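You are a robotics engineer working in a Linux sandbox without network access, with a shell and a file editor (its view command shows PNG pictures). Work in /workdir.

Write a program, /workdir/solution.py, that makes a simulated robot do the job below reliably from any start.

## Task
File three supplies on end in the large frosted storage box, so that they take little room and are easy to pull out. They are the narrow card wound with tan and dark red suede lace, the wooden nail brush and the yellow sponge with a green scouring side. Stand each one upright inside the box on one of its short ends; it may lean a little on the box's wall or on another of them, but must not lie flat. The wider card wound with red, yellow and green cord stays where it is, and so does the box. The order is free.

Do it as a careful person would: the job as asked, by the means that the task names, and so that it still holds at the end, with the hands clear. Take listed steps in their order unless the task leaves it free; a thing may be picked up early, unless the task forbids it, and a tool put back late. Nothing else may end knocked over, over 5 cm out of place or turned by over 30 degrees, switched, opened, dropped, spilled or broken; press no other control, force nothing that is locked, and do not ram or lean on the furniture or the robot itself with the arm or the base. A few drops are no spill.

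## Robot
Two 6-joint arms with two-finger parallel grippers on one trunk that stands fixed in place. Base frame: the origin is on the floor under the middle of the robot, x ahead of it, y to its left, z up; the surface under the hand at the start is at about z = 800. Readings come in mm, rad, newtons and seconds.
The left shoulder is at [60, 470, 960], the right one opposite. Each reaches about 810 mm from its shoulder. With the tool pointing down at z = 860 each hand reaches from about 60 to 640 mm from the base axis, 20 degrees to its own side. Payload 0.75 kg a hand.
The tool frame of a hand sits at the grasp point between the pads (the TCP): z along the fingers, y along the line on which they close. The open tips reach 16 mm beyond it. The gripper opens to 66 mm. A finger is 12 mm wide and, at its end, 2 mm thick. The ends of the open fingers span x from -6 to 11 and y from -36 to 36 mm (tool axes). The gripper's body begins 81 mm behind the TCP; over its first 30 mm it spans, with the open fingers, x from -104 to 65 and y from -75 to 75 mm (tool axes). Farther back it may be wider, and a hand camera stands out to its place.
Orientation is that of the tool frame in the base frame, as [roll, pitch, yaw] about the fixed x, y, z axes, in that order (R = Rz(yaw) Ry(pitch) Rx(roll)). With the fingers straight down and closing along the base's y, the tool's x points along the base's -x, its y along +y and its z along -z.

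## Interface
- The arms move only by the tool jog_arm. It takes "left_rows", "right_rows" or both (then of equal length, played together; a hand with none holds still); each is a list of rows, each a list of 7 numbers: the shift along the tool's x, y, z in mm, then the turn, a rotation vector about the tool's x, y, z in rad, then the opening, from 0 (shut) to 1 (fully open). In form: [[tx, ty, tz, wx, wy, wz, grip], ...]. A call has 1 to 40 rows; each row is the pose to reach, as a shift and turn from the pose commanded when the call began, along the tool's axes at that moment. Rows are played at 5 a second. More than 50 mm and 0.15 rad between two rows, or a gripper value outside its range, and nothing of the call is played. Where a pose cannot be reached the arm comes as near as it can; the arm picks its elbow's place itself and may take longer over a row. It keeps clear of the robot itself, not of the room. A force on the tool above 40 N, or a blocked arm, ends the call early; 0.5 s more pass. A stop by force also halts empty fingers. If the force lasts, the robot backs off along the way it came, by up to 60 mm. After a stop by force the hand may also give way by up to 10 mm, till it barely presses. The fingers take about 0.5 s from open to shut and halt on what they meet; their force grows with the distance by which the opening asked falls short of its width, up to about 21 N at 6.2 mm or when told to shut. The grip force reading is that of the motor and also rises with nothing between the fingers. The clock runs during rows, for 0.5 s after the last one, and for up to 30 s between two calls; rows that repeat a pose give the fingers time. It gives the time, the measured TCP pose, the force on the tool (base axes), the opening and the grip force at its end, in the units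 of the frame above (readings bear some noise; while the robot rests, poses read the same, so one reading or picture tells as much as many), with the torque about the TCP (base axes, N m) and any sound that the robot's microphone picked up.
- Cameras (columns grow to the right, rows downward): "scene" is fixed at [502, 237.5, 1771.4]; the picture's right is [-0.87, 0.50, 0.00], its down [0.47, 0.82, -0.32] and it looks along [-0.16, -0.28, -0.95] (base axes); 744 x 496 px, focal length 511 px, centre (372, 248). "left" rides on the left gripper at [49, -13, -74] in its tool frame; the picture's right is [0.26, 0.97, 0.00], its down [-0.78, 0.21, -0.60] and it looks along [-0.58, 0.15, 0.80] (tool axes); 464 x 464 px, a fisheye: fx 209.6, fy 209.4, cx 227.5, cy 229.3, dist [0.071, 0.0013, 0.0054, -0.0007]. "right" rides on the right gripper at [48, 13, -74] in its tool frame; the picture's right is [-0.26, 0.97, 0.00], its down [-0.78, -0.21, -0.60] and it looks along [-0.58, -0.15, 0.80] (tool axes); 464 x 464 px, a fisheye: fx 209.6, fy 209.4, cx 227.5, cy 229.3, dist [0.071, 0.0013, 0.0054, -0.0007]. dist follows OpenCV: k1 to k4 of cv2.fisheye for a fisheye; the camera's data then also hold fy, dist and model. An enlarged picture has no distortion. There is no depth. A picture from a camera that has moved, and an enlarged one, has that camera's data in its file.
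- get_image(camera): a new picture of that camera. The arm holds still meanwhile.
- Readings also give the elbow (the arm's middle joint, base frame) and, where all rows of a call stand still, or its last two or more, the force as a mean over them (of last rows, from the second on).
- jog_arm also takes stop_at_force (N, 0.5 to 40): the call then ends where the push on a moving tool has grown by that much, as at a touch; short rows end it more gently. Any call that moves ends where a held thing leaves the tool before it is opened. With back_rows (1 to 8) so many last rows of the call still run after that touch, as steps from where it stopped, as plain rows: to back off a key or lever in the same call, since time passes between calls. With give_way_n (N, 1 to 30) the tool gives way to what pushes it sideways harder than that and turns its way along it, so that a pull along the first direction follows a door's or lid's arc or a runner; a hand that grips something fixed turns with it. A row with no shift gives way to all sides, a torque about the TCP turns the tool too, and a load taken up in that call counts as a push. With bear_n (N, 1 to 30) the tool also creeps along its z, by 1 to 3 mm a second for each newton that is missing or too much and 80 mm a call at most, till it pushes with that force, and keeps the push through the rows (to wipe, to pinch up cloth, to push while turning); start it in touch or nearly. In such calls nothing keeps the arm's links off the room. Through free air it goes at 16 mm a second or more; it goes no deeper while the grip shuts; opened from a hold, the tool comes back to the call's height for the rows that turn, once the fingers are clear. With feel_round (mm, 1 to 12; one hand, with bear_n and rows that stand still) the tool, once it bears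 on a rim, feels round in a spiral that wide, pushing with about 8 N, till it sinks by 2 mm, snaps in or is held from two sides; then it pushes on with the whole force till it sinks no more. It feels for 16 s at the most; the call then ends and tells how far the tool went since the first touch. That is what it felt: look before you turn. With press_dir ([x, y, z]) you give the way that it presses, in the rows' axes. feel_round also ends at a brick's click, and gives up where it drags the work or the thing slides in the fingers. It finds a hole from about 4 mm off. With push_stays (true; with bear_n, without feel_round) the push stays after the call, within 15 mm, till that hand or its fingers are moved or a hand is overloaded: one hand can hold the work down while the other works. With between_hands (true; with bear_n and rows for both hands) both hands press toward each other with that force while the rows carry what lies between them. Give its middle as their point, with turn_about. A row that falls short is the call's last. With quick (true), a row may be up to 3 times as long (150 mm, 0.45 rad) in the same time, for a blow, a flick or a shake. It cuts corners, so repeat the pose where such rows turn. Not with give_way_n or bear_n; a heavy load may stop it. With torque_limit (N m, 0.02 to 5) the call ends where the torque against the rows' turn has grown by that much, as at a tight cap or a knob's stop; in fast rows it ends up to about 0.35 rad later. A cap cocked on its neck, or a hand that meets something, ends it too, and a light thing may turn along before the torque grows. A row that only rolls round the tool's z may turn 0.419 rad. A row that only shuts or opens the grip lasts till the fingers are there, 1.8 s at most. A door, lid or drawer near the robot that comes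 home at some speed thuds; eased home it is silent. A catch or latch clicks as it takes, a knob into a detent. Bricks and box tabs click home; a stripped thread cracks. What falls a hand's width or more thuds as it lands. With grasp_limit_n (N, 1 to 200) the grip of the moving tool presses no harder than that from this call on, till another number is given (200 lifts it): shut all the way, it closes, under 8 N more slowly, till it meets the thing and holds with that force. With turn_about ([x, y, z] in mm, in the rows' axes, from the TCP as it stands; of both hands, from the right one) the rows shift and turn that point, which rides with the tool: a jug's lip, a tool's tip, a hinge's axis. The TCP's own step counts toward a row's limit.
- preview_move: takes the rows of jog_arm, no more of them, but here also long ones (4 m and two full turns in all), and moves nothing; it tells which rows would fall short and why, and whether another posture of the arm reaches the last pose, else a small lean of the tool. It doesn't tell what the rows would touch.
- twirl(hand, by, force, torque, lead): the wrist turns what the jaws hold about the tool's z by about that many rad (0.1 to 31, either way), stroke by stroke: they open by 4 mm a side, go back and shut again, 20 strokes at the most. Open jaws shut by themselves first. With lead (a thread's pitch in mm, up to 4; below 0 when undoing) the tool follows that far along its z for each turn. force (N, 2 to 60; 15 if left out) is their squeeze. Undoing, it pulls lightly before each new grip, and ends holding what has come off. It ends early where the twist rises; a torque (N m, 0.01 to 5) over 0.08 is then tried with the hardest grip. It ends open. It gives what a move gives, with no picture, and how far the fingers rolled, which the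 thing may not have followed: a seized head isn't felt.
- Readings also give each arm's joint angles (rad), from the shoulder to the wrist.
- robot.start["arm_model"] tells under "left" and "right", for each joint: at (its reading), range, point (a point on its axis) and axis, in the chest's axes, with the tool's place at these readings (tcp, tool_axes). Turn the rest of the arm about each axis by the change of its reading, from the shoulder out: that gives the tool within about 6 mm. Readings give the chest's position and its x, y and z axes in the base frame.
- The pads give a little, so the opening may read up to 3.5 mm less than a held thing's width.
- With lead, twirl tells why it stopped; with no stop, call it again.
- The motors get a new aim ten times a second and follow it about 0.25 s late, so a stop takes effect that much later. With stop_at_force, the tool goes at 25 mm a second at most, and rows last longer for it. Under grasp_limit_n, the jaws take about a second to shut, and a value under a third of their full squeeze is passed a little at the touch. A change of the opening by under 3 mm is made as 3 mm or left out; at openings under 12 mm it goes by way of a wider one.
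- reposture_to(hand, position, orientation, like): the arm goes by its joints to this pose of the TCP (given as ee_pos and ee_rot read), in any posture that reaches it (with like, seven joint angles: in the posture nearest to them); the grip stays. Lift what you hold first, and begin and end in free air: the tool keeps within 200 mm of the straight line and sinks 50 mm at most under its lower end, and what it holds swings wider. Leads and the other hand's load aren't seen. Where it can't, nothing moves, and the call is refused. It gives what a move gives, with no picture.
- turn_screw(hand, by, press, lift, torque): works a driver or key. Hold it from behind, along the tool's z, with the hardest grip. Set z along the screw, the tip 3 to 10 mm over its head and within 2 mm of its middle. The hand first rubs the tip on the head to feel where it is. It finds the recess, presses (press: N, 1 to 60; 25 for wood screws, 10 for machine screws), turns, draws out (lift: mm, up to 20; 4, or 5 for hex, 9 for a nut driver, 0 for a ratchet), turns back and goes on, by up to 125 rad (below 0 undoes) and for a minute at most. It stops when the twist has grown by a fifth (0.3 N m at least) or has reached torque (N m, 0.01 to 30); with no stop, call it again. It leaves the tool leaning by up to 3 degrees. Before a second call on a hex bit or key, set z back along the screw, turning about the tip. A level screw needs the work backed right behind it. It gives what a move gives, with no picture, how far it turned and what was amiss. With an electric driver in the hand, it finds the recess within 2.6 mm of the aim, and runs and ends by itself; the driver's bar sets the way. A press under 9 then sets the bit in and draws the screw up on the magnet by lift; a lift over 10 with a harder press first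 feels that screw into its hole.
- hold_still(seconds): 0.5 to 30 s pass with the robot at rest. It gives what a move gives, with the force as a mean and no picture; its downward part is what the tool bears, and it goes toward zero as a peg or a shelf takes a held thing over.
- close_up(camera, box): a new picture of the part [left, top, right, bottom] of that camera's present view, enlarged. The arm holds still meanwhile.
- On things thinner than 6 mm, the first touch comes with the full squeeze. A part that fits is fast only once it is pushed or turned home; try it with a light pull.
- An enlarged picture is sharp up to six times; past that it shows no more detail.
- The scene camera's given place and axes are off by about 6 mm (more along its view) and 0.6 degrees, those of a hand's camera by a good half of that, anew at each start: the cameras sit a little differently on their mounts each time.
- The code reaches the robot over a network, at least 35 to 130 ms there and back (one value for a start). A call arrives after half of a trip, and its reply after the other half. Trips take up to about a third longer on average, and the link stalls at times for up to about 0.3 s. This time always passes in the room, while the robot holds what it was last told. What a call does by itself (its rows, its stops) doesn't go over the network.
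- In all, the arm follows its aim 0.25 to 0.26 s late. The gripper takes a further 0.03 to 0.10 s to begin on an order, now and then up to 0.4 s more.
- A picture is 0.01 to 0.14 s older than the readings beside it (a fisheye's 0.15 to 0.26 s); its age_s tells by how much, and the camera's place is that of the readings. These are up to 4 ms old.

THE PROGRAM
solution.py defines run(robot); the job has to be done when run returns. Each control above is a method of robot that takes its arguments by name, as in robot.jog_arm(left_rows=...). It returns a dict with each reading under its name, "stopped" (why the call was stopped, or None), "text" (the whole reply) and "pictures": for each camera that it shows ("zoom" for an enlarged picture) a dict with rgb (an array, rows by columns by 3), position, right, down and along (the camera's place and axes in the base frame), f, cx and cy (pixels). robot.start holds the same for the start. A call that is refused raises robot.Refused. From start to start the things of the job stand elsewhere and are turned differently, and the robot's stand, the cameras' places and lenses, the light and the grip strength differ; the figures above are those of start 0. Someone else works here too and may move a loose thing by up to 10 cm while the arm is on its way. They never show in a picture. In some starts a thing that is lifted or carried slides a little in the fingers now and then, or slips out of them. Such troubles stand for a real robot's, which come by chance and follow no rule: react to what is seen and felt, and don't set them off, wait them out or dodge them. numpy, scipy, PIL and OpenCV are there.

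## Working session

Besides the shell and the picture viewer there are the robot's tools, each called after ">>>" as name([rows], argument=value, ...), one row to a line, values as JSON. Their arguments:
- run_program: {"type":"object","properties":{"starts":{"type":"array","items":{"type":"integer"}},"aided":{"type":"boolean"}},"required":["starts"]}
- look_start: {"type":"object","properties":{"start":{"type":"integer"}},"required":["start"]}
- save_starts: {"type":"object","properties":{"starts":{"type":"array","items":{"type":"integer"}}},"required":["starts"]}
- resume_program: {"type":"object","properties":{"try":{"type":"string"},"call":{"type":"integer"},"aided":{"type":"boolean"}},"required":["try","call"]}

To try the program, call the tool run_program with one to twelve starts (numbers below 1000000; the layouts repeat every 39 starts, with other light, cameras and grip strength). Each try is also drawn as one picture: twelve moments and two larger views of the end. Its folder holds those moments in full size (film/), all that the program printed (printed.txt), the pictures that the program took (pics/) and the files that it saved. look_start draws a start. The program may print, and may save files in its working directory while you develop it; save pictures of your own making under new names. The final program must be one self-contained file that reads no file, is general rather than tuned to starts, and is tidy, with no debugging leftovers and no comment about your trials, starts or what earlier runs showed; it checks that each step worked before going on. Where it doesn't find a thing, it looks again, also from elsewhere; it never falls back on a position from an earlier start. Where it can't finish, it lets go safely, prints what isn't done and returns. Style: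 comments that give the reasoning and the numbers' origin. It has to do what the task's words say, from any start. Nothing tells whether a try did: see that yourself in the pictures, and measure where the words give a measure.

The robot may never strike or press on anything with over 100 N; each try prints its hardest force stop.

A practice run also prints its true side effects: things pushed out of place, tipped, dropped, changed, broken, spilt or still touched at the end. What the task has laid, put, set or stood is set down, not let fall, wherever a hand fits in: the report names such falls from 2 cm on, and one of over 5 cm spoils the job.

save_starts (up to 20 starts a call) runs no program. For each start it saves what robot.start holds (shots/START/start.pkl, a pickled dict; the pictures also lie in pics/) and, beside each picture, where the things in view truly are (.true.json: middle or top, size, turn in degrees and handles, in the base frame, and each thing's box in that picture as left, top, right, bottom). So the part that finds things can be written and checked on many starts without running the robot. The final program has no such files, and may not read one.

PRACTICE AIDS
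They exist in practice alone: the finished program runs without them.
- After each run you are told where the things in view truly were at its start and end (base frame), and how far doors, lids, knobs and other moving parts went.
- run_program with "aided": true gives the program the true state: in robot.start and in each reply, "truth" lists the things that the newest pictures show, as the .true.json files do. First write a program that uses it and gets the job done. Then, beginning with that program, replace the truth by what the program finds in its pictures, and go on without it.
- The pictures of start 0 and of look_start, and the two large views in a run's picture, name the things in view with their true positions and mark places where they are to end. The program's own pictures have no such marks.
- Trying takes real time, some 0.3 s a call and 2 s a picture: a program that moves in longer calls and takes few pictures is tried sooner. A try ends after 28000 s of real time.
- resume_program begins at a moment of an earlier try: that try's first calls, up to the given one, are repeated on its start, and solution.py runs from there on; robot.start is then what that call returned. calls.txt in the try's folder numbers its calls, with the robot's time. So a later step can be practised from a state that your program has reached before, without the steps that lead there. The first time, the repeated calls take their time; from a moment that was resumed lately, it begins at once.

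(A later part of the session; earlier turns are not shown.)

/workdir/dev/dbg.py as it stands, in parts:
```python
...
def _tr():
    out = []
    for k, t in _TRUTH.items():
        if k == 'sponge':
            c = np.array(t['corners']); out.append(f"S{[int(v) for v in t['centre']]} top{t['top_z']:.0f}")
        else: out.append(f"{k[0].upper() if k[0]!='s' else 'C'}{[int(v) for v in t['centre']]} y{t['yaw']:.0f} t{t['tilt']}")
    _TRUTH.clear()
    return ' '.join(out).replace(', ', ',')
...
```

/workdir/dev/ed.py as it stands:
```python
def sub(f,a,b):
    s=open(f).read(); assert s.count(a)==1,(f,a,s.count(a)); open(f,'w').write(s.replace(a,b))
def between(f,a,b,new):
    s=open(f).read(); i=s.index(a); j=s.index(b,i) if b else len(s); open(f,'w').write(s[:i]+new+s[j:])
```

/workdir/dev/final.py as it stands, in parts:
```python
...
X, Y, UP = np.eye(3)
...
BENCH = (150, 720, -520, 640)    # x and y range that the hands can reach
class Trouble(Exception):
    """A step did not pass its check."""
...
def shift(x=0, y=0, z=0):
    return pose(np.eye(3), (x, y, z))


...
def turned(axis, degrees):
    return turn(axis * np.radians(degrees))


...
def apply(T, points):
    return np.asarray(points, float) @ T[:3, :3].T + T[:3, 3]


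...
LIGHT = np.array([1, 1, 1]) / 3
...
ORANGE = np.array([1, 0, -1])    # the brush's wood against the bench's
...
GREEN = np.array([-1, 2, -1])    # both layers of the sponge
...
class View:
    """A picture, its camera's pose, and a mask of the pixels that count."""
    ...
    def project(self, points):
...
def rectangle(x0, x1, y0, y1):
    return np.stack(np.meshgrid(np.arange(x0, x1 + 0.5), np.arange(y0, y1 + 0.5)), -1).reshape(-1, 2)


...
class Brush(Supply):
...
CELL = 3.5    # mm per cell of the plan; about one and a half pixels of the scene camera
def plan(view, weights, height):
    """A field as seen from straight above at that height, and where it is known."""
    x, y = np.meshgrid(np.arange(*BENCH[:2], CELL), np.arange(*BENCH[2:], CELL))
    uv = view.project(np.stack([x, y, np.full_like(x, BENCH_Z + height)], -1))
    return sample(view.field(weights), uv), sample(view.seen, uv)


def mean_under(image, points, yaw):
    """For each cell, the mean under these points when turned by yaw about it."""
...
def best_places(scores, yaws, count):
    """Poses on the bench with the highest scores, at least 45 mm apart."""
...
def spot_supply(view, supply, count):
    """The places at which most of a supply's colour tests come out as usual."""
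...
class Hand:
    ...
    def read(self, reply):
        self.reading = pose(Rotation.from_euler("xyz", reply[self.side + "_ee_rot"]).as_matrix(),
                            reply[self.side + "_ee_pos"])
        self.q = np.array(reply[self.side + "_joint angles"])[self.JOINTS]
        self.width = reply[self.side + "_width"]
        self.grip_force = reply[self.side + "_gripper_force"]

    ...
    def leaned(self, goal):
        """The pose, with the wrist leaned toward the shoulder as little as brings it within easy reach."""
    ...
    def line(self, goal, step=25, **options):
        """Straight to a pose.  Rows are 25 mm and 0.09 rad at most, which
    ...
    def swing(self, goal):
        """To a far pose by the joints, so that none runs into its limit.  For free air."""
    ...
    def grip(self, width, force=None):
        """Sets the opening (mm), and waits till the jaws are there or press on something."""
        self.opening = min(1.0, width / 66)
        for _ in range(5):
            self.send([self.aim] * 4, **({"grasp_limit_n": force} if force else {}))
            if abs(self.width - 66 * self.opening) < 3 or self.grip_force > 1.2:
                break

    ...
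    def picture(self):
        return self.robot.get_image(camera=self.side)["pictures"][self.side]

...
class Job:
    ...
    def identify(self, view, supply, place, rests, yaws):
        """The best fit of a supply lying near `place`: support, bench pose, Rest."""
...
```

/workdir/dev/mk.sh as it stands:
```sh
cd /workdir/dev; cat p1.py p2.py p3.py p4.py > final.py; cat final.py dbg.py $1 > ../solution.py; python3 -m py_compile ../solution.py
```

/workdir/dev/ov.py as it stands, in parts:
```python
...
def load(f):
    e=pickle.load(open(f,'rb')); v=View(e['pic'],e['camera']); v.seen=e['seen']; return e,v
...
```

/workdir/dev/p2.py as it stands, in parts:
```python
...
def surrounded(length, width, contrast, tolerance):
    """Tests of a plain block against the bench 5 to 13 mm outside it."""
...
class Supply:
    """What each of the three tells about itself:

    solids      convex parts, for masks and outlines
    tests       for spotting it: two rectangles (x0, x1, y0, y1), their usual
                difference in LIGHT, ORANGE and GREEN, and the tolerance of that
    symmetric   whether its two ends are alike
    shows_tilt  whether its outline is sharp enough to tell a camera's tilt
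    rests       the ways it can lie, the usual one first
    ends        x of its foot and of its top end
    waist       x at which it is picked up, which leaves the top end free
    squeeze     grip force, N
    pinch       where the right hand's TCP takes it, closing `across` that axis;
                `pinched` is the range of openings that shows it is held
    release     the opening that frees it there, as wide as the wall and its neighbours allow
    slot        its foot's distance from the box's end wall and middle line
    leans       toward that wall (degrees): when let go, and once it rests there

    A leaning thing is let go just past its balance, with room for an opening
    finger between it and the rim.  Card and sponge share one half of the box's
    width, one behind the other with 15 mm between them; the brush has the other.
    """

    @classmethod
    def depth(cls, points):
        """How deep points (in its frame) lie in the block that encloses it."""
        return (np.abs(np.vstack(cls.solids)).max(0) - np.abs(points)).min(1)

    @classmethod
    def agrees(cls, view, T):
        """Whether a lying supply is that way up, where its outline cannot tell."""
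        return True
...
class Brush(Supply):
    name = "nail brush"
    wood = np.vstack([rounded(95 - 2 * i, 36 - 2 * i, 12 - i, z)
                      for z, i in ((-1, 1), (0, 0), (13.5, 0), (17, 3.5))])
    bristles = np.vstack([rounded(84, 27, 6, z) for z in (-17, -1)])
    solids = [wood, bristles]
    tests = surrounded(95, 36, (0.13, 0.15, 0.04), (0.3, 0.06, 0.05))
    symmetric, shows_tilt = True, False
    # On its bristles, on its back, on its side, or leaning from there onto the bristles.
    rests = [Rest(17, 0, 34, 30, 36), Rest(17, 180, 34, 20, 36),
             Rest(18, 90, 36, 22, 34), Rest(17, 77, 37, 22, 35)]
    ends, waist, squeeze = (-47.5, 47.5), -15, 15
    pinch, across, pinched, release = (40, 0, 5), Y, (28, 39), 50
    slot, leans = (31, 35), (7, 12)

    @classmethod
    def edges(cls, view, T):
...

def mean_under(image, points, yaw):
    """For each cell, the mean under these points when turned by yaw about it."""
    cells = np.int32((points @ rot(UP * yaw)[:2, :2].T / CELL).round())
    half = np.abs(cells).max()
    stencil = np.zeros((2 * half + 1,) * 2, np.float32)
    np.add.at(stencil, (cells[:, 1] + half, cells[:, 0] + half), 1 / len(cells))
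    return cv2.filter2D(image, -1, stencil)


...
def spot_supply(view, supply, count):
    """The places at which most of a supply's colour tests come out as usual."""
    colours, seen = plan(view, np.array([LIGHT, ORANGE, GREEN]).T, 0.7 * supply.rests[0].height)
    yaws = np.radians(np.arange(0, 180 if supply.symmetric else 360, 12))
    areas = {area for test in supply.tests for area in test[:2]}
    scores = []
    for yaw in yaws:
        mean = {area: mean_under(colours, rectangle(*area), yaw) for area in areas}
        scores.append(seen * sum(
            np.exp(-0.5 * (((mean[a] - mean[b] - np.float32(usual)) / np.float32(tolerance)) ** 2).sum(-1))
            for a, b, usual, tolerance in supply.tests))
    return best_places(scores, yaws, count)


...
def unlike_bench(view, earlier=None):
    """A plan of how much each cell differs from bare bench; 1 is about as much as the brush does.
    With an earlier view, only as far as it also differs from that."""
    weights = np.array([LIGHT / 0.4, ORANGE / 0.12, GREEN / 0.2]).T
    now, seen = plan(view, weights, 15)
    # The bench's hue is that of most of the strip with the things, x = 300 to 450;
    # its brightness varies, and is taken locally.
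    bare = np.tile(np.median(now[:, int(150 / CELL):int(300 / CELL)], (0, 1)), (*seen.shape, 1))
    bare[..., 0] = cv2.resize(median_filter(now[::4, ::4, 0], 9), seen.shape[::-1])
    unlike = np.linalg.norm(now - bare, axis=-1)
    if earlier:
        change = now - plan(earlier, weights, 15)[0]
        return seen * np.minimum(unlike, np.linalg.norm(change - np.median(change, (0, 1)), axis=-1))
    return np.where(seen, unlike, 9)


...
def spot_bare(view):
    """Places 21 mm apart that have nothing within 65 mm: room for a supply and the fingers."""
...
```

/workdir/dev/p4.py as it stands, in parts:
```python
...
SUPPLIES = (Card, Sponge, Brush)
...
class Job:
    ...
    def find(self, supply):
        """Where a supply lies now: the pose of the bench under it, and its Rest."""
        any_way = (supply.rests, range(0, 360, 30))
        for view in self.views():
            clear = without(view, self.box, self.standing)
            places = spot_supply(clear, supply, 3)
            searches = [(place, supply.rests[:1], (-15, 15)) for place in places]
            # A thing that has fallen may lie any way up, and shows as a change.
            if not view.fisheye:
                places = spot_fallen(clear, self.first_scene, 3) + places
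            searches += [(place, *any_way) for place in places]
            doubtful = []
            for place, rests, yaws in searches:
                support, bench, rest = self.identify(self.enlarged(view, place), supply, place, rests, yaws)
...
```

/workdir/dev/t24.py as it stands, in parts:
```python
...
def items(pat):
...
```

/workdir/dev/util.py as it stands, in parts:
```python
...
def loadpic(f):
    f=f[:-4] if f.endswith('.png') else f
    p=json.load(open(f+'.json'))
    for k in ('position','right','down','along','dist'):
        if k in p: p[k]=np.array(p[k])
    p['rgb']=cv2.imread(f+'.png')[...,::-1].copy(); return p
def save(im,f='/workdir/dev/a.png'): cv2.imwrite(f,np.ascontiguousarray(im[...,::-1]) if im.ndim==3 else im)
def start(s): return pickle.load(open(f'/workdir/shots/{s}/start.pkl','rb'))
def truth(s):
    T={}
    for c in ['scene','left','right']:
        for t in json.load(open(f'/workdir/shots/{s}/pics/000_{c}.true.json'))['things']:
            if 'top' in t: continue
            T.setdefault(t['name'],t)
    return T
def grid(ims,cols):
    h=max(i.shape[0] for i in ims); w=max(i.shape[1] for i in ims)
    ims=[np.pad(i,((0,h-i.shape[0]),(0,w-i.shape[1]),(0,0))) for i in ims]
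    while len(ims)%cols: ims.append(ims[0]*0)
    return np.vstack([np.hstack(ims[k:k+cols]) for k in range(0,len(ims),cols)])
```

View /workdir/dev/a.png

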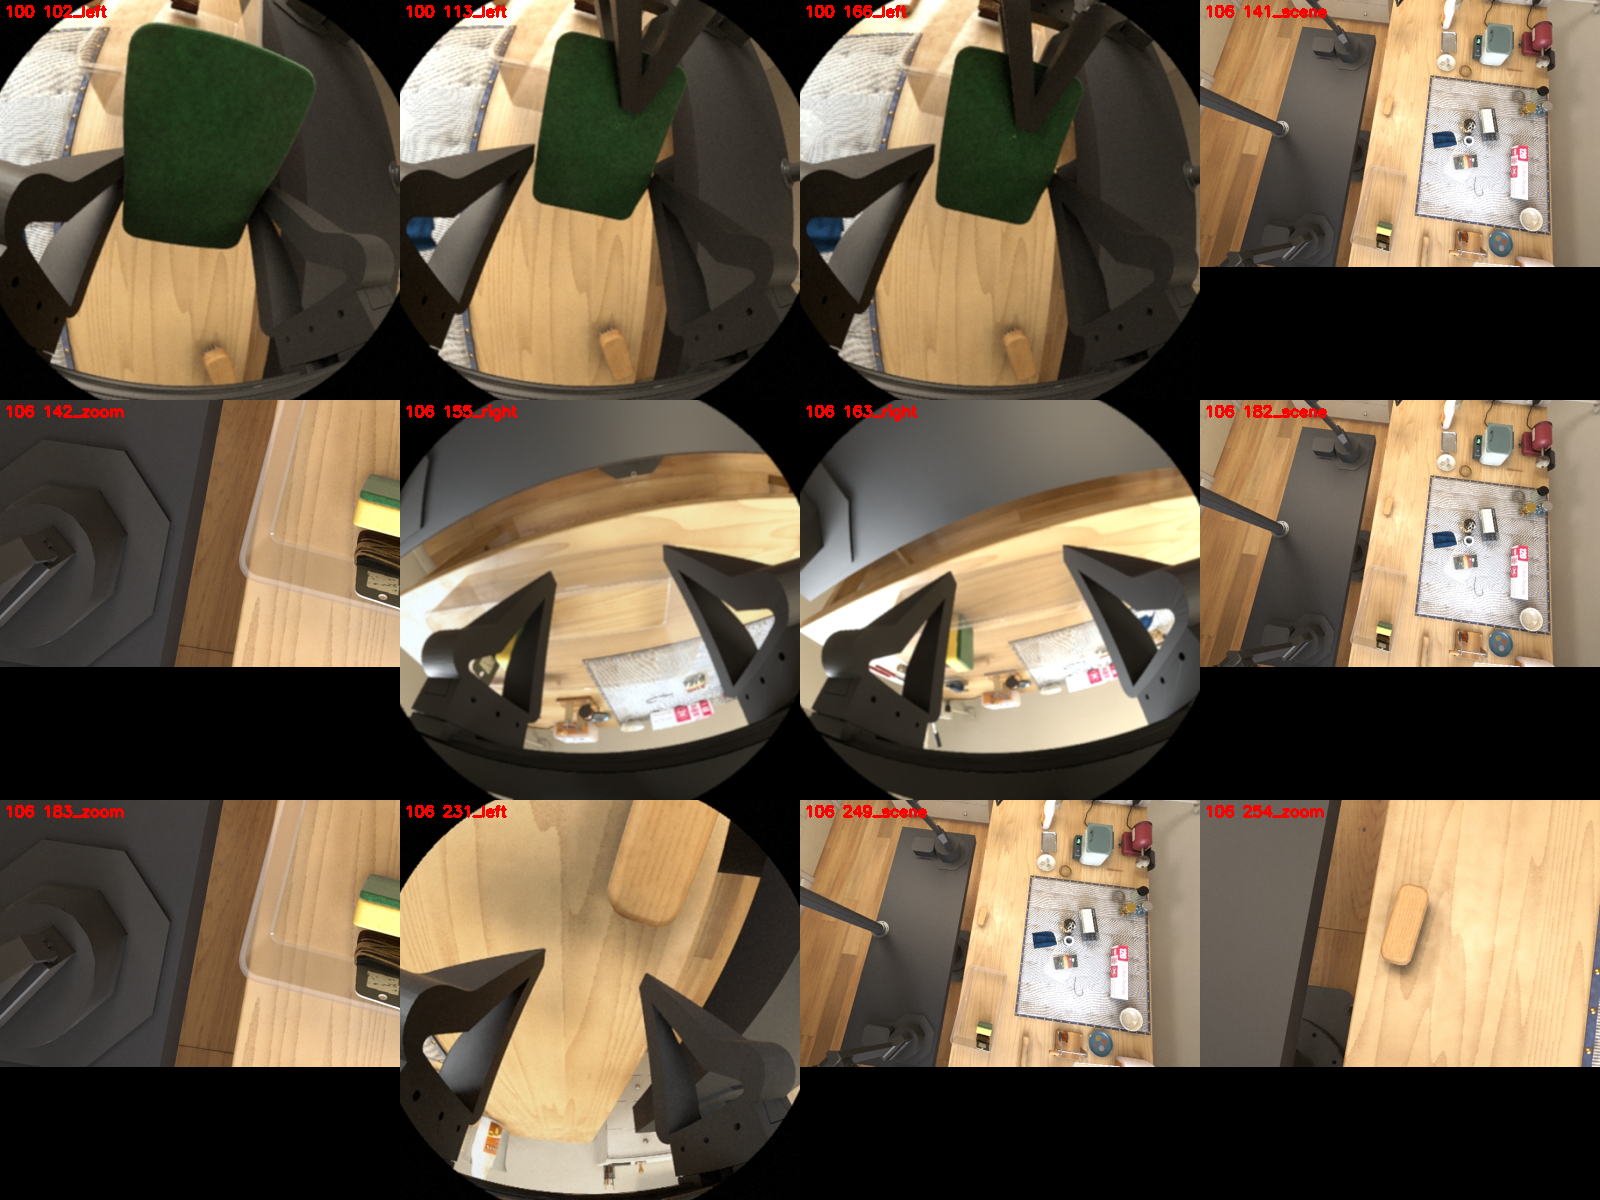

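```bash
cd /workdir; ls shots | tr '\n' ' '; echo; ls -t dev | head -50 | tr '\n' ' '; echo; cat dev/util.py | head -60; cat runs/036_start106/pics/141_scene.json
```

```text
0 1 10 11 12 13 14 15 16 17 18 19 2 20 21 22 23 24 25 26 27 28 29 3 30 31 32 33 34 35 36 37 38 4 5 6 7 8 9 
a.png final_v1.py final.py p4.py p3.py p2.py p1.py x6.py x5.py x4.py e13.py x3.py e12.py x2.py e11.py x1.py p2.bak032 p1.bak032 p4.bak032 p3.bak032 e10.py t1.py e9.py dbg.py sm.py t31.py ed.py t30.py t29.py t28.py e8.py t27.py t26.py t25.py t24.py t22.py t23.py t21.py t20.py ov.py mk.sh t14.py t12.py det.py patches.pkl t13.py e7.py e6.py exp.py vis.py 
import json, cv2, numpy as np, pickle, sys
sys.path.insert(0,'/workdir/dev')
def loadpic(f):
    f=f[:-4] if f.endswith('.png') else f
    p=json.load(open(f+'.json'))
    for k in ('position','right','down','along','dist'):
        if k in p: p[k]=np.array(p[k])
    p['rgb']=cv2.imread(f+'.png')[...,::-1].copy(); return p
def save(im,f='/workdir/dev/a.png'): cv2.imwrite(f,np.ascontiguousarray(im[...,::-1]) if im.ndim==3 else im)
def start(s): return pickle.load(open(f'/workdir/shots/{s}/start.pkl','rb'))
def truth(s):
    T={}
    for c in ['scene','left','right']:
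        for t in json.load(open(f'/workdir/shots/{s}/pics/000_{c}.true.json'))['things']:
            if 'top' in t: continue
            T.setdefault(t['name'],t)
    return T
def grid(ims,cols):
    h=max(i.shape[0] for i in ims); w=max(i.shape[1] for i in ims)
    ims=[np.pad(i,((0,h-i.shape[0]),(0,w-i.shape[1]),(0,0))) for i in ims]
    while len(ims)%cols: ims.append(ims[0]*0)
    return np.vstack([np.hstack(ims[k:k+cols]) for k in range(0,len(ims),cols)])
{"position": [423.5, -170.7, 1862.7], "right": [0.9914, 0.1305, 0.0], "down": [0.1273, -0.9671, -0.2203], "along": [-0.0288, 0.2184, -0.9754], "f": 388.3, "cx": 372.0, "cy": 248.0, "age_s": 0.038}
```

>>> save_starts(starts=[200,201,202,203,204,205,206,207,208,209,210,211,212,213,214,215,216,217,218,219])

```text
shots/200: start.pkl, pics/000_scene.true.json, pics/000_right.true.json, pics/000_left.true.json
shots/201: start.pkl, pics/000_scene.true.json, pics/000_right.true.json, pics/000_left.true.json
shots/202: start.pkl, pics/000_scene.true.json, pics/000_right.true.json, pics/000_left.true.json
shots/203: start.pkl, pics/000_scene.true.json, pics/000_right.true.json, pics/000_left.true.json
shots/204: start.pkl, pics/000_scene.true.json, pics/000_right.true.json, pics/000_left.true.json
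shots/205: start.pkl, pics/000_scene.true.json, pics/000_right.true.json, pics/000_left.true.json
shots/206: start.pkl, pics/000_scene.true.json, pics/000_right.true.json, pics/000_left.true.json
shots/207: start.pkl, pics/000_scene.true.json, pics/000_right.true.json, pics/000_left.true.json
shots/208: start.pkl, pics/000_scene.true.json, pics/000_right.true.json, pics/000_left.true.json
shots/209: start.pkl, pics/000_scene.true.json, pics/000_right.true.json, pics/000_left.true.json
shots/210: start.pkl, pics/000_scene.true.json, pics/000_right.true.json, pics/000_left.true.json
shots/211: start.pkl, pics/000_scene.true.json, pics/000_right.true.json, pics/000_left.true.json
shots/212: start.pkl, pics/000_scene.true.json, pics/000_right.true.json, pics/000_left.true.json
shots/213: start.pkl, pics/000_scene.true.json, pics/000_right.true.json, pics/000_left.true.json
shots/214: start.pkl, pics/000_scene.true.json, pics/000_right.true.json, pics/000_left.true.json
shots/215: start.pkl, pics/000_scene.true.json, pics/000_right.true.json, pics/000_left.true.json
shots/216: start.pkl, pics/000_scene.true.json, pics/000_right.true.json, pics/000_left.true.json
shots/217: start.pkl, pics/000_scene.true.json, pics/000_right.true.json, pics/000_left.true.json
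shots/218: start.pkl, pics/000_scene.true.json, pics/000_right.true.json, pics/000_left.true.json
shots/219: start.pkl, pics/000_scene.true.json, pics/000_right.true.json, pics/000_left.true.json
```

>>> save_starts(starts=[220,221,222,223,224,225,226,227,228,229,230,231,232,233,234,235,236,237,238,106])

```text
shots/220: start.pkl, pics/000_scene.true.json, pics/000_right.true.json, pics/000_left.true.json
shots/221: start.pkl, pics/000_scene.true.json, pics/000_right.true.json, pics/000_left.true.json
shots/222: start.pkl, pics/000_scene.true.json, pics/000_right.true.json, pics/000_left.true.json
shots/223: start.pkl, pics/000_scene.true.json, pics/000_right.true.json, pics/000_left.true.json
shots/224: start.pkl, pics/000_scene.true.json, pics/000_right.true.json, pics/000_left.true.json
shots/225: start.pkl, pics/000_scene.true.json, pics/000_right.true.json, pics/000_left.true.json
shots/226: start.pkl, pics/000_scene.true.json, pics/000_right.true.json, pics/000_left.true.json
shots/227: start.pkl, pics/000_scene.true.json, pics/000_right.true.json, pics/000_left.true.json
shots/228: start.pkl, pics/000_scene.true.json, pics/000_right.true.json, pics/000_left.true.json
shots/229: start.pkl, pics/000_scene.true.json, pics/000_right.true.json, pics/000_left.true.json
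shots/230: start.pkl, pics/000_scene.true.json, pics/000_right.true.json, pics/000_left.true.json
shots/231: start.pkl, pics/000_scene.true.json, pics/000_right.true.json, pics/000_left.true.json
shots/232: start.pkl, pics/000_scene.true.json, pics/000_right.true.json, pics/000_left.true.json
shots/233: start.pkl, pics/000_scene.true.json, pics/000_right.true.json, pics/000_left.true.json
shots/234: start.pkl, pics/000_scene.true.json, pics/000_right.true.json, pics/000_left.true.json
shots/235: start.pkl, pics/000_scene.true.json, pics/000_right.true.json, pics/000_left.true.json
shots/236: start.pkl, pics/000_scene.true.json, pics/000_right.true.json, pics/000_left.true.json
shots/237: start.pkl, pics/000_scene.true.json, pics/000_right.true.json, pics/000_left.true.json
shots/238: start.pkl, pics/000_scene.true.json, pics/000_right.true.json, pics/000_left.true.json
shots/106: start.pkl, pics/000_scene.true.json, pics/000_right.true.json, pics/000_left.true.json
```

```bash
cd /workdir/dev; cat > t40.py <<'EOF'
from util import *
import os,glob
from multiprocessing import Pool
exec(open('/workdir/dev/final.py').read())
NAMES={Card:'suede lace card',Sponge:'sponge',Brush:'nail brush'}
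def one(s):
    T=truth(s); v=View(start(s)['pictures']['scene']); out={}
    for S,n in NAMES.items():
        if n not in T: continue
        c=np.array(T[n].get('centre') or T[n].get('middle'))
        P=spot_supply(v,S,12); d=[np.linalg.norm(p[:2,3]-c[:2]) for p in P]
        r=[k for k,x in enumerate(d) if x<35]; out[S.__name__]=r[0] if r else 99
    return s,out
if __name__=='__main__':
    R=Pool(8).map(one,sorted(int(d) for d in os.listdir('/workdir/shots')))
    for S in ('Card','Sponge','Brush'): print(S,len([1 for s,o in R if S in o]),[(s,o[S]) for s,o in R if o.get(S,0)>0])
EOF
nproc; time python3 t40.py; python3 -c "
from util import *
print(truth(106)['nail brush'])"
```

```text
2
Card 79 [(201, 2)]
Sponge 79 []
Brush 79 [(4, 1), (5, 1), (7, 1), (17, 1), (21, 1), (25, 1), (31, 1), (32, 1), (212, 3), (215, 3), (218, 1), (219, 1), (226, 2), (233, 1), (236, 1)]
{'name': 'nail brush', 'centre': [310.0, 201.0, 817.0], 'size': [95.0, 36.0, 34.0], 'yaw': 83.0, 'tilt': 0, 'foot_top_z': [800.0, 834.0], 'box': [340, 180, 360, 214]}
real	4m10.932s
user	8m8.834s
sys	0m1.305s
```

```bash
cd /workdir/dev; cat > t41.py <<'EOF'
from util import *
exec(open('/workdir/dev/final.py').read())
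d='/workdir/runs/036_start106/pics/'
v=View(loadpic(d+'141_scene'))
print([p[:2,3].round() .tolist() for p in spot_supply(v,Brush,8)])
job=Job.__new__(Job); job.standing={}; job.box=np.eye(4)
ims=[]
for n in (142,143,144,145,146,147,149,150,151):
    z=View(loadpic(d+f'{n}_zoom')); 
    P=shift(310,201,800)@turned(UP,83); uv=z.project(P[:3,3]+20*UP)
    ins=(uv>0).all() and (uv<z.seen.shape[::-1]).all()
    print(n,z.seen.shape,ins, job.identify(z,Brush,P,Brush.rests[:1],(-15,15))[0] if ins else '')
    ims.append(cv2.resize(z.picture['rgb'],None,fx=.5,fy=.5,interpolation=cv2.INTER_AREA))
save(grid(ims,3))
EOF
python3 t41.py
```

```text
[[188.0, -446.0], [202.0, -212.0], [636.0, 422.0], [188.0, -394.0], [714.0, 498.0], [570.0, 418.0], [210.0, 68.0], [196.0, 632.0]]
142 (496, 744) False 
143 (496, 744) False 
144 (496, 744) False 
145 (496, 744) False 
146 (496, 744) True 0.0
147 (496, 744) False 
149 (496, 744) False 
150 (496, 744) False 
151 (496, 744) False 
```

View /workdir/dev/a.png

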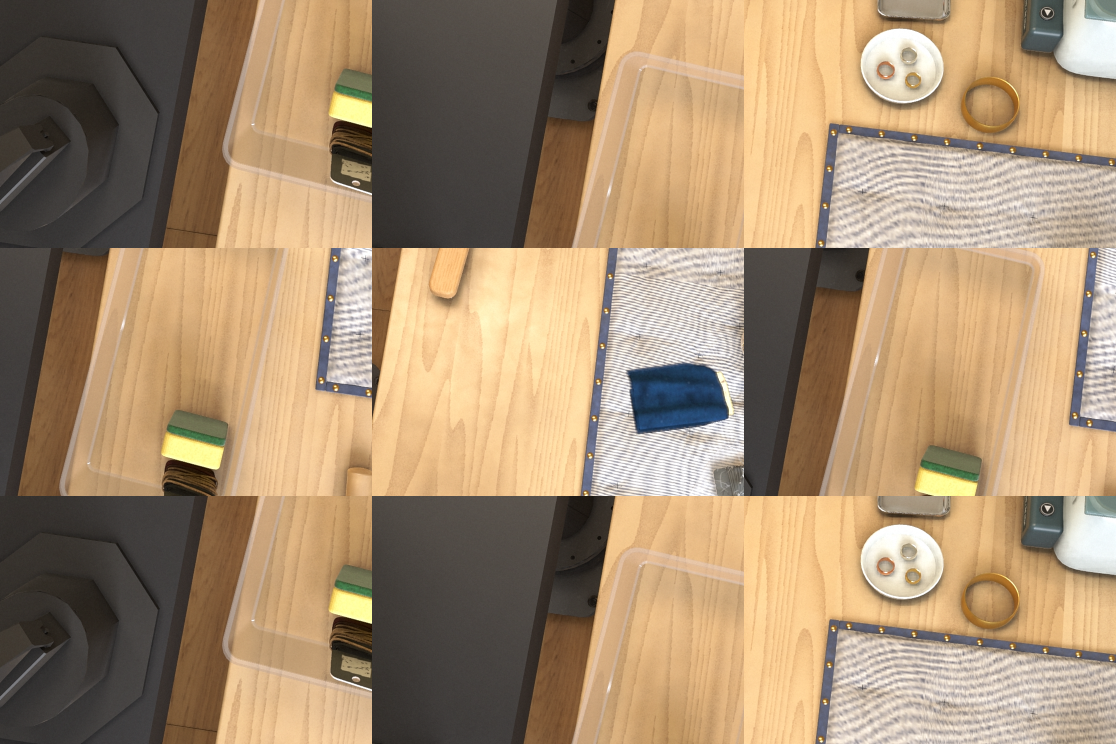

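```bash
cd /workdir/dev; cat > t42.py <<'EOF'
from util import *
import os,glob,re
exec(open('/workdir/dev/final.py').read())
np.set_printoptions(suppress=True,linewidth=200,precision=2)
items=[]
for s in sorted(int(d) for d in os.listdir('/workdir/shots')):
    items.append((f's{s}',start(s)['pictures']['scene'],truth(s)['nail brush']))
for d in sorted(glob.glob('/workdir/runs/02[5-9]_*')+glob.glob('/workdir/runs/036_*')):
    s=int(d.split('start')[1]); fs=sorted(glob.glob(d+'/pics/*_scene.png'))
    for k in (1,4):
        if k<len(fs): items.append((f'r{s}.{k}',loadpic(fs[k]),truth(s%39)['nail brush']))
data=[]
for name,pic,t in items:
    v=View(pic); colours,seen=plan(v,np.array([LIGHT,ORANGE,GREEN]).T,0.7*34)
    data.append((name,colours.astype(np.float16),seen,t))
pickle.dump(data,open('plans.pkl','wb')); print(len(data))
rows=[]
for name,col,seen,t in data:
    col=np.float32(col); yaw=np.radians(t['yaw']); c=(np.array(t['centre'][:2])-[BENCH[0],BENCH[2]])/CELL
    r0,c0=int(c[1]),int(c[0]); pad=np.pad(col,((40,40),(40,40),(0,0)),'edge')[r0:r0+81,c0:c0+81]
    mean={a:mean_under(pad,rectangle(*a),yaw) for t_ in Brush.tests for a in t_[:2]}
    D=np.array([mean[a]-mean[b] for a,b,_,_ in Brush.tests])[:,33:48,33:48]
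    sc=np.exp(-.5*(((D-Brush.tests[0][2])/Brush.tests[0][3])**2).sum(-1)).sum(0)
    k=np.unravel_index((sc+10*D[...,1].min(0)).argmax(),sc.shape); rows.append((sc.max(),name,D[:,k[0],k[1]]))
A=np.array([r[2] for r in rows]); print(np.percentile(A.reshape(-1,3),[1,5,25,50,75,95,99],axis=0))
for sc,name,D in sorted(rows,key=lambda r:r[0])[:16]: print(name,round(sc,2),D[:,0],D[:,1],D[:,2])
EOF
python3 t42.py
```

```text
161
[[-0.09  0.04  0.01]
 [-0.04  0.09  0.02]
 [ 0.04  0.13  0.03]
 [ 0.11  0.15  0.04]
 [ 0.2   0.16  0.05]
 [ 0.43  0.18  0.07]
 [ 0.66  0.21  0.08]]
r106.1 2.21 [-0.01  0.21  0.01  0.01 -0.03 -0.05] [0.09 0.05 0.02 0.04 0.13 0.1 ] [0.07 0.08 0.02 0.04 0.04 0.03]
r106.4 2.28 [-0.04  0.21  0.01 -0.01 -0.   -0.05] [0.11 0.02 0.02 0.07 0.1  0.09] [0.06 0.07 0.02 0.05 0.04 0.03]
s31 3.41 [0.11 0.2  0.01 0.61 0.1  0.47] [0.14 0.1  0.16 0.34 0.09 0.27] [0.04 0.03 0.03 0.09 0.05 0.09]
s212 3.42 [ 0.22  0.4  -0.02  0.26  0.37  0.01] [0.1  0.05 0.15 0.08 0.07 0.13] [0.04 0.04 0.05 0.02 0.03 0.04]
r104.4 3.43 [ 0.8  -0.05  0.07  0.58 -0.09 -0.1 ] [0.09 0.18 0.13 0.11 0.17 0.18] [0.06 0.03 0.04 0.05 0.03 0.03]
r104.1 3.51 [ 0.8  -0.05  0.09  0.57 -0.09 -0.09] [0.09 0.17 0.13 0.09 0.17 0.17] [0.05 0.03 0.03 0.03 0.03 0.03]
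s218 3.65 [0.03 0.51 0.11 0.11 0.48 0.1 ] [ 0.16 -0.05  0.12  0.14 -0.01  0.14] [0.06 0.03 0.06 0.04 0.05 0.04]
r38.4 3.66 [0.27 0.7  1.2  0.06 0.33 0.  ] [0.13 0.17 0.13 0.15 0.13 0.16] [0.06 0.07 0.09 0.04 0.05 0.02]
s226 3.67 [0.2  0.57 0.08 0.17 0.58 0.38] [0.13 0.14 0.18 0.13 0.12 0.09] [0.05 0.07 0.05 0.04 0.06 0.05]
r101.1 3.69 [0.1  0.37 0.26 0.18 0.53 0.18] [0.16 0.07 0.1  0.14 0.03 0.13] [0.04 0.08 0.08 0.03 0.08 0.02]
r38.1 3.71 [ 0.24  0.66  1.17  0.02  0.2  -0.02] [0.16 0.15 0.14 0.18 0.13 0.16] [0.06 0.07 0.07 0.04 0.05 0.02]
r101.4 3.75 [0.1  0.38 0.26 0.18 0.53 0.19] [0.16 0.07 0.11 0.14 0.04 0.13] [0.03 0.08 0.07 0.04 0.08 0.02]
s21 3.92 [ 0.28  0.01  0.07  0.44 -0.08  0.1 ] [0.12 0.18 0.15 0.03 0.17 0.1 ] [0.06 0.03 0.04 0.03 0.01 0.04]
s38 3.94 [ 0.19  0.68  1.17  0.04  0.26 -0.04] [0.15 0.21 0.16 0.15 0.15 0.14] [0.04 0.07 0.06 0.03 0.05 0.02]
s2 3.98 [ 0.54  0.12  0.13  0.41  0.07 -0.07] [0.07 0.18 0.17 0.08 0.17 0.15] [0.02 0.05 0.05 0.02 0.05 0.03]
s221 3.99 [ 0.66 -0.02  0.08  0.5  -0.04 -0.1 ] [0.16 0.15 0.17 0.14 0.16 0.19] [0.05 0.03 0.05 0.04 0.03 0.04]
```

```bash
cd /workdir/dev; cat > t43.py <<'EOF'
from util import *
from multiprocessing import Pool
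exec(open('/workdir/dev/final.py').read())
cv2.setNumThreads(1)
data=pickle.load(open('plans.pkl','rb'))
yaws=np.radians(np.arange(0,180,12))
def one(k):
    name,col,seen,t=data[k]; col=np.float32(col)
    bare=np.median(col[:,int(150/CELL):int(300/CELL)],(0,1))
    S={}
    for yaw in yaws:
        mean={a:mean_under(col,rectangle(*a),yaw) for a in {a for t_ in Brush.tests for a in t_[:2]}}
        D=np.array([mean[a]-mean[b] for a,b,_,_ in Brush.tests])
        def q(u,tol): return (((D-np.float32(u))/np.float32(tol))**2).sum(-1)
        q0=q((0.13,0.15,0.04),(0.3,0.06,0.05)); q1=q((0.13,0.14,0.04),(0.35,0.07,0.04))
        e0=np.exp(-.5*q0); e1=np.exp(-.5*q1)
        B=np.array([mean[b] for a,b,_,_ in Brush.tests])-bare
        w=np.exp(-.5*((B/np.float32((0.6,0.2,0.2)))**2).sum(-1))
        w2=np.exp(-.5*((B/np.float32((0.4,0.15,0.2)))**2).sum(-1))
        for key,v in dict(base=e0.sum(0),tol=e1.sum(0),prod=np.prod(e0+.1,0),prod1=np.prod(e1+.05,0),bench=(e0*w).sum(0),bench2=(e0*w2).sum(0),both=np.prod(e1*w+.05,0)).items(): S.setdefault(key,[]).append(v*seen)
    out={}
    for key,v in S.items():
        d=[np.linalg.norm(p[:2,3]-t['centre'][:2]) for p in best_places(v,yaws,12)]; r=[k for k,x in enumerate(d) if x<40]; out[key]=r[0] if r else 99
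    return name,out
if __name__=='__main__':
    R=Pool(2).map(one,range(len(data)))
    for key in R[0][1]: print(key,sum(o[key]>0 for n,o in R),[(n,o[key]) for n,o in R if o[key]>1])
EOF
time python3 t43.py
```

```text
base 17 [('s212', 3), ('s215', 3), ('s226', 2), ('r106.1', 99), ('r106.4', 99)]
tol 15 [('s25', 2), ('s218', 2), ('s219', 2), ('r101.1', 2), ('r106.1', 10), ('r106.4', 9)]
prod 18 [('s25', 2), ('s215', 2), ('s218', 10), ('r101.1', 5), ('r101.4', 4), ('r106.1', 99), ('r106.4', 99)]
prod1 18 [('s21', 2), ('s25', 2), ('s218', 7), ('r101.1', 3), ('r101.4', 4), ('r106.1', 5), ('r106.4', 4)]
bench 8 [('s230', 2), ('s233', 2)]
bench2 11 [('s21', 3), ('s230', 9), ('s231', 2), ('s233', 11)]
both 13 [('s21', 5), ('r101.1', 3), ('r101.4', 3), ('r106.1', 3), ('r106.4', 2)]
real	2m28.211s
user	4m39.209s
sys	0m4.235s
```

```bash
cd /workdir/dev
cat > x7.py <<'EOF'
from ed import *
sub('p2.py', '''                difference in LIGHT, ORANGE and GREEN, and the tolerance of that
''', '''                difference in LIGHT, ORANGE and GREEN, and the tolerance of that
    backdrop    how far each test's second rectangle may differ from bare bench
''')
sub('p2.py', '''the brush has the other.
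    """
''', '''the brush has the other.
    """
    backdrop = np.inf
''')
sub('p2.py', '''    tests = surrounded(95, 36, (0.13, 0.15, 0.04), (0.3, 0.06, 0.05))
''', '''    tests = surrounded(95, 36, (0.13, 0.15, 0.04), (0.3, 0.06, 0.05))
    backdrop = (0.6, 0.2, 0.2)    # so faint a contrast is also found on the floor's boards
''')
sub('p2.py', '''def mean_under(image''', '''def bare_bench(colours, seen):
    """The bench's colour in a plan: that of most of the strip with the things, x = 300 to 450."""
    strip = np.s_[:, int((300 - BENCH[0]) / CELL):int((450 - BENCH[0]) / CELL)]
    return np.median(colours[strip][seen[strip] > 0], 0)


def mean_under(image''')
between('p2.py', '''    scores = []
    for yaw in yaws:
        mean = ''', '''    return best_places(scores, yaws, count)''', '''    colours, scores = colours - bare_bench(colours, seen), []

    def within(difference, tolerance):
        return np.exp(-0.5 * ((difference / np.float32(tolerance)) ** 2).sum(-1))

    for yaw in yaws:
        mean = {area: mean_under(colours, rectangle(*area), yaw) for area in areas}
        scores.append(seen * sum(within(mean[a] - mean[b] - np.float32(usual), tolerance)
                                 * within(mean[b], supply.backdrop)
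                                 for a, b, usual, tolerance in supply.tests))
''')
between('p2.py', '''    # The bench's hue is that of most of the strip''', '''    unlike = np.linalg.norm(now - bare''', '''    bare = np.tile(bare_bench(now, seen), (*seen.shape, 1))
    bare[..., 0] = cv2.resize(median_filter(now[::4, ::4, 0], 9), seen.shape[::-1])    # the light varies
''')
sub('p4.py', '''places = spot_supply(clear, supply, 3)''', '''places = spot_supply(clear, supply, 4)''')
EOF
python3 x7.py
cat > e14.py <<'EOF'

_ho = Job.hand_over; _DROPPED = __import__('collections').Counter()
def hand_over(s, supply, held):
    held = _ho(s, supply, held); _DROPPED[supply] += 1
    k = int(s.robot.start['left_ee_pos'][0] * 10)
    if _DROPPED[supply] < 2 and (SUPPLIES.index(supply) + k) % 3:
        right = s.right; rng = np.random.default_rng(k + SUPPLIES.index(supply))
        at = apply(s.box, (rng.uniform(20, 110), rng.uniform(-30, 30), 200)) - (right.pose @ held)[:3, 3]
        try: right.swing(right.leaned(shift(*at) @ right.pose))
        except Trouble as why: print('inject', why)
        right.grip(66); right.line(shift(z=40) @ right.pose); s.robot.get_image(camera='scene'); print('DROP', _tr())
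        raise Trouble('injected drop')
    return held
Job.hand_over = hand_over
for _n in ('drag', 'fetch'):
    def _w(s, *a, _f=getattr(Job, _n), _n=_n):
        print(_n.upper()); _f(s, *a); s.robot.get_image(camera='scene'); print(_n, 'done', _tr())
    setattr(Job, _n, _w)
TRIES = 5
EOF
sh mk.sh e14.py; awk 'length > 110 {print FILENAME": "FNR": "length}' p?.py
cat > t44.py <<'EOF'
from util import *
exec(open('/workdir/dev/final.py').read())
d='/workdir/runs/036_start106/pics/'
v=View(loadpic(d+'141_scene'))
for S in SUPPLIES: print([p[:2,3].round() .tolist() for p in spot_supply(v,S,4)])
for n in ('201_left','218_left'):
    v=View(loadpic(d+n)); print([p[:2,3].round() .tolist() for p in spot_supply(v,Brush,4)])
print(len(spot_bare(View(loadpic(d+'141_scene')))))
EOF
python3 t44.py
```

```text
[[360.0, -471.0], [224.0, -6.0], [230.0, -124.0], [560.0, 75.0]]
[[378.0, -408.0], [381.0, -366.0], [619.0, 61.0], [342.0, -384.0]]
[[717.0, -443.0], [308.0, 204.0], [710.0, 498.0], [532.0, 428.0]]
[[556.0, 418.0], [605.0, 428.0], [458.0, 86.0], [580.0, 383.0]]
[[311.0, 180.0], [308.0, 226.0], [458.0, 226.0], [689.0, 590.0]]
77
```

>>> run_program(starts=[100,104,106], aided=true)

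```text
start 100: the program ran to its end; ended at 1228 s after 466 calls; force stops 0; side effects: none; picture: runs/039_start100/film.png
truly, at the start (base frame, mm): suede lace card middle [324.0, 145.0, 812.0], turned 160.0 degrees; frosted storage box top [368.0, -167.0, 803.0], turned -100.0 degrees; nail brush middle [295.0, 348.0, 817.0], turned 108.0 degrees; sponge middle [428.0, 328.0, 816.0]; frosted storage box middle [368.0, -167.0, 852.0], turned -100.0 degrees; polishing cloth middle [618.0, 160.0, 813.0], its own corners [[680.0, 145.0, 811.0], [662.0, 206.0, 815.0], [549.0, 193.0, 811.0], [571.0, 111.0, 811.0]], 46% lying open; rouge cloth middle [624.0, 165.0, 813.0], its own corners [[689.0, 152.0, 813.0], [670.0, 206.0, 813.0], [561.0, 177.0, 814.0], [575.0, 122.0, 813.0]], 100% lying open; clear cord bag middle [701.0, 48.0, 822.0]; leather cord card middle [730.0, 66.0, 817.0], turned -90.0 degrees; ring dish middle [590.0, 600.0, 808.0], turned -90.0 degrees; silver chain spool middle [731.0, 168.0, 829.0], turned -90.0 degrees
truly, at the end (base frame, mm): suede lace card middle [404.0, -117.0, 816.0], turned 168.0 degrees; frosted storage box top [378.0, -167.0, 803.0], turned -100.0 degrees; nail brush middle [323.0, -293.0, 850.0], turned 80.0 degrees; sponge middle [423.0, -106.0, 839.0]; hammer middle [575.0, -450.0, 816.0], turned -90.0 degrees; pliers middle [591.0, -723.0, 808.0], turned 0.0 degrees; spray bottle middle [565.0, 875.0, 935.0], turned -90.0 degrees; ring dish middle [590.0, 600.0, 808.0], turned -90.0 degrees; gold ring middle [606.0, 586.0, 807.0], turned -90.0 degrees; silver display tray middle [595.0, 735.0, 804.0], turned -86.0 degrees
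truly, parts that move: spray bottle trigger turns from 0 (shut) to 20 (open) degrees: -0 at the start, -0 to -0 on the way, -0 at the end; coil winder crank turns from 0 (shut) to 360 (open) degrees: 0 at the start, 0 to 0 on the way, 0 at the end; copper wire reel turns from 0 (shut) to 360 (open) degrees: 0 at the start, 0 to 0 on the way, 0 at the end; punch case lid turns from 0 (shut) to 105 (open) degrees: -0 at the start, -0 to -0 on the way, -0 at the end

start 104: the program ran to its end; ended at 870 s after 407 calls; force stops 0; side effects: none; picture: runs/039_start104/film.png
truly, at the start (base frame, mm): suede lace card middle [336.0, 87.0, 812.0], turned 83.0 degrees; frosted storage box top [322.0, -177.0, 803.0], turned -86.0 degrees; nail brush middle [396.0, 209.0, 817.0], turned 34.0 degrees; sponge middle [378.0, 362.0, 816.0]; frosted storage box middle [322.0, -177.0, 852.0], turned -86.0 degrees; polishing cloth middle [618.0, 60.0, 813.0], its own corners [[680.0, 45.0, 811.0], [662.0, 106.0, 815.0], [549.0, 93.0, 811.0], [571.0, 11.0, 811.0]], 46% lying open; rouge cloth middle [624.0, 65.0, 813.0], its own corners [[689.0, 52.0, 813.0], [670.0, 106.0, 813.0], [561.0, 77.0, 814.0], [575.0, 22.0, 813.0]], 100% lying open; copper ring middle [572.0, 495.0, 807.0], turned -90.0 degrees; ring dish middle [590.0, 500.0, 808.0], turned -90.0 degrees; gold ring middle [606.0, 486.0, 807.0], turned -90.0 degrees; silver ring middle [598.0, 518.0, 807.0], turned -90.0 degrees; clear cord bag middle [701.0, -52.0, 822.0]; leather cord card middle [730.0, -35.0, 817.0], turned -90.0 degrees; silver chain spool middle [731.0, 68.0, 829.0], turned -90.0 degrees; gold chain spool middle [724.0, 149.0, 834.0], turned -90.0 degrees; brass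 bangle middle [700.0, 465.0, 808.0], turned -90.0 degrees
truly, at the end (base frame, mm): suede lace card middle [375.0, -314.0, 857.0], turned -174.0 degrees; frosted storage box top [322.0, -177.0, 803.0], turned -86.0 degrees; nail brush middle [343.0, -36.0, 822.0], turned -175.0 degrees; sponge middle [365.0, -254.0, 851.0]; hammer middle [575.0, -550.0, 816.0], turned -90.0 degrees; silver display tray middle [595.0, 635.0, 804.0], turned -86.0 degrees; copper ring middle [572.0, 495.0, 807.0], turned -90.0 degrees; silver ring middle [598.0, 518.0, 807.0], turned -90.0 degrees; ring dish middle [590.0, 500.0, 808.0], turned -90.0 degrees; pliers middle [591.0, -823.0, 808.0], turned 0.0 degrees; gold ring middle [606.0, 486.0, 807.0], turned -90.0 degrees
truly, parts that move: spray bottle trigger turns from 0 (shut) to 20 (open) degrees: -0 at the start, -0 to -0 on the way, -0 at the end; coil winder crank turns from 0 (shut) to 360 (open) degrees: 0 at the start, 0 to 0 on the way, 0 at the end; copper wire reel turns from 0 (shut) to 360 (open) degrees: 0 at the start, 0 to 0 on the way, 0 at the end; ultrasonic cleaner start key slides from 0 (shut) to 2 (open) mm: -0 at the start, -0 to -0 on the way, -0 at the end

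start 106: the program ran to its end; ended at 960 s after 442 calls; force stops 0; side effects: none; picture: runs/039_start106/film.png
truly, at the start (base frame, mm): suede lace card middle [431.0, 48.0, 812.0], turned 76.0 degrees; frosted storage box top [353.0, -289.0, 803.0], turned -95.0 degrees; nail brush middle [310.0, 201.0, 817.0], turned 83.0 degrees; sponge middle [467.0, 332.0, 816.0]; frosted storage box middle [353.0, -289.0, 852.0], turned -95.0 degrees; polishing cloth middle [618.0, 60.0, 813.0], its own corners [[680.0, 45.0, 811.0], [662.0, 106.0, 815.0], [549.0, 93.0, 811.0], [571.0, 11.0, 811.0]], 46% lying open; rouge cloth middle [624.0, 65.0, 813.0], its own corners [[689.0, 52.0, 813.0], [670.0, 106.0, 813.0], [561.0, 77.0, 814.0], [575.0, 22.0, 813.0]], 100% lying open
truly, at the end (base frame, mm): suede lace card middle [347.0, -434.0, 857.0], turned 174.0 degrees; frosted storage box top [323.0, -289.0, 803.0], turned -97.0 degrees; nail brush middle [266.0, -376.0, 821.0], turned -123.0 degrees; sponge middle [324.0, -171.0, 851.0]; spray bottle middle [565.0, 775.0, 935.0], turned -90.0 degrees; hammer middle [575.0, -550.0, 816.0], turned -90.0 degrees; silver display tray middle [595.0, 635.0, 804.0], turned -86.0 degrees; copper ring middle [572.0, 495.0, 807.0], turned -90.0 degrees; silver ring middle [598.0, 518.0, 807.0], turned -90.0 degrees; ring dish middle [590.0, 500.0, 808.0], turned -90.0 degrees; frosted storage box middle [323.0, -289.0, 852.0], turned -97.0 degrees; pliers middle [591.0, -823.0, 808.0], turned 0.0 degrees
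truly, parts that move: spray bottle trigger turns from 0 (shut) to 20 (open) degrees: -0 at the start, -0 to -0 on the way, -0 at the end; coil winder crank turns from 0 (shut) to 360 (open) degrees: 0 at the start, 0 to 0 on the way, 0 at the end; copper wire reel turns from 0 (shut) to 360 (open) degrees: 0 at the start, 0 to 0 on the way, 0 at the end; punch case lid turns from 0 (shut) to 105 (open) degrees: -0 at the start, -0 to -0 on the way, -0 at the end; ultrasonic cleaner start key slides from 0 (shut) to 2 (open) mm: -0 at the start, -0 to -0 on the way, -0 at the end; punch guide turns from 0 (shut) to 100 (open) degrees: -0 at the start, -0 to -0 on the way, -0 at the end; hole press lever turns from 0 (shut) to 123 (open) degrees: -0 at the start, -0 to -0 on the way, -0 at the end
```

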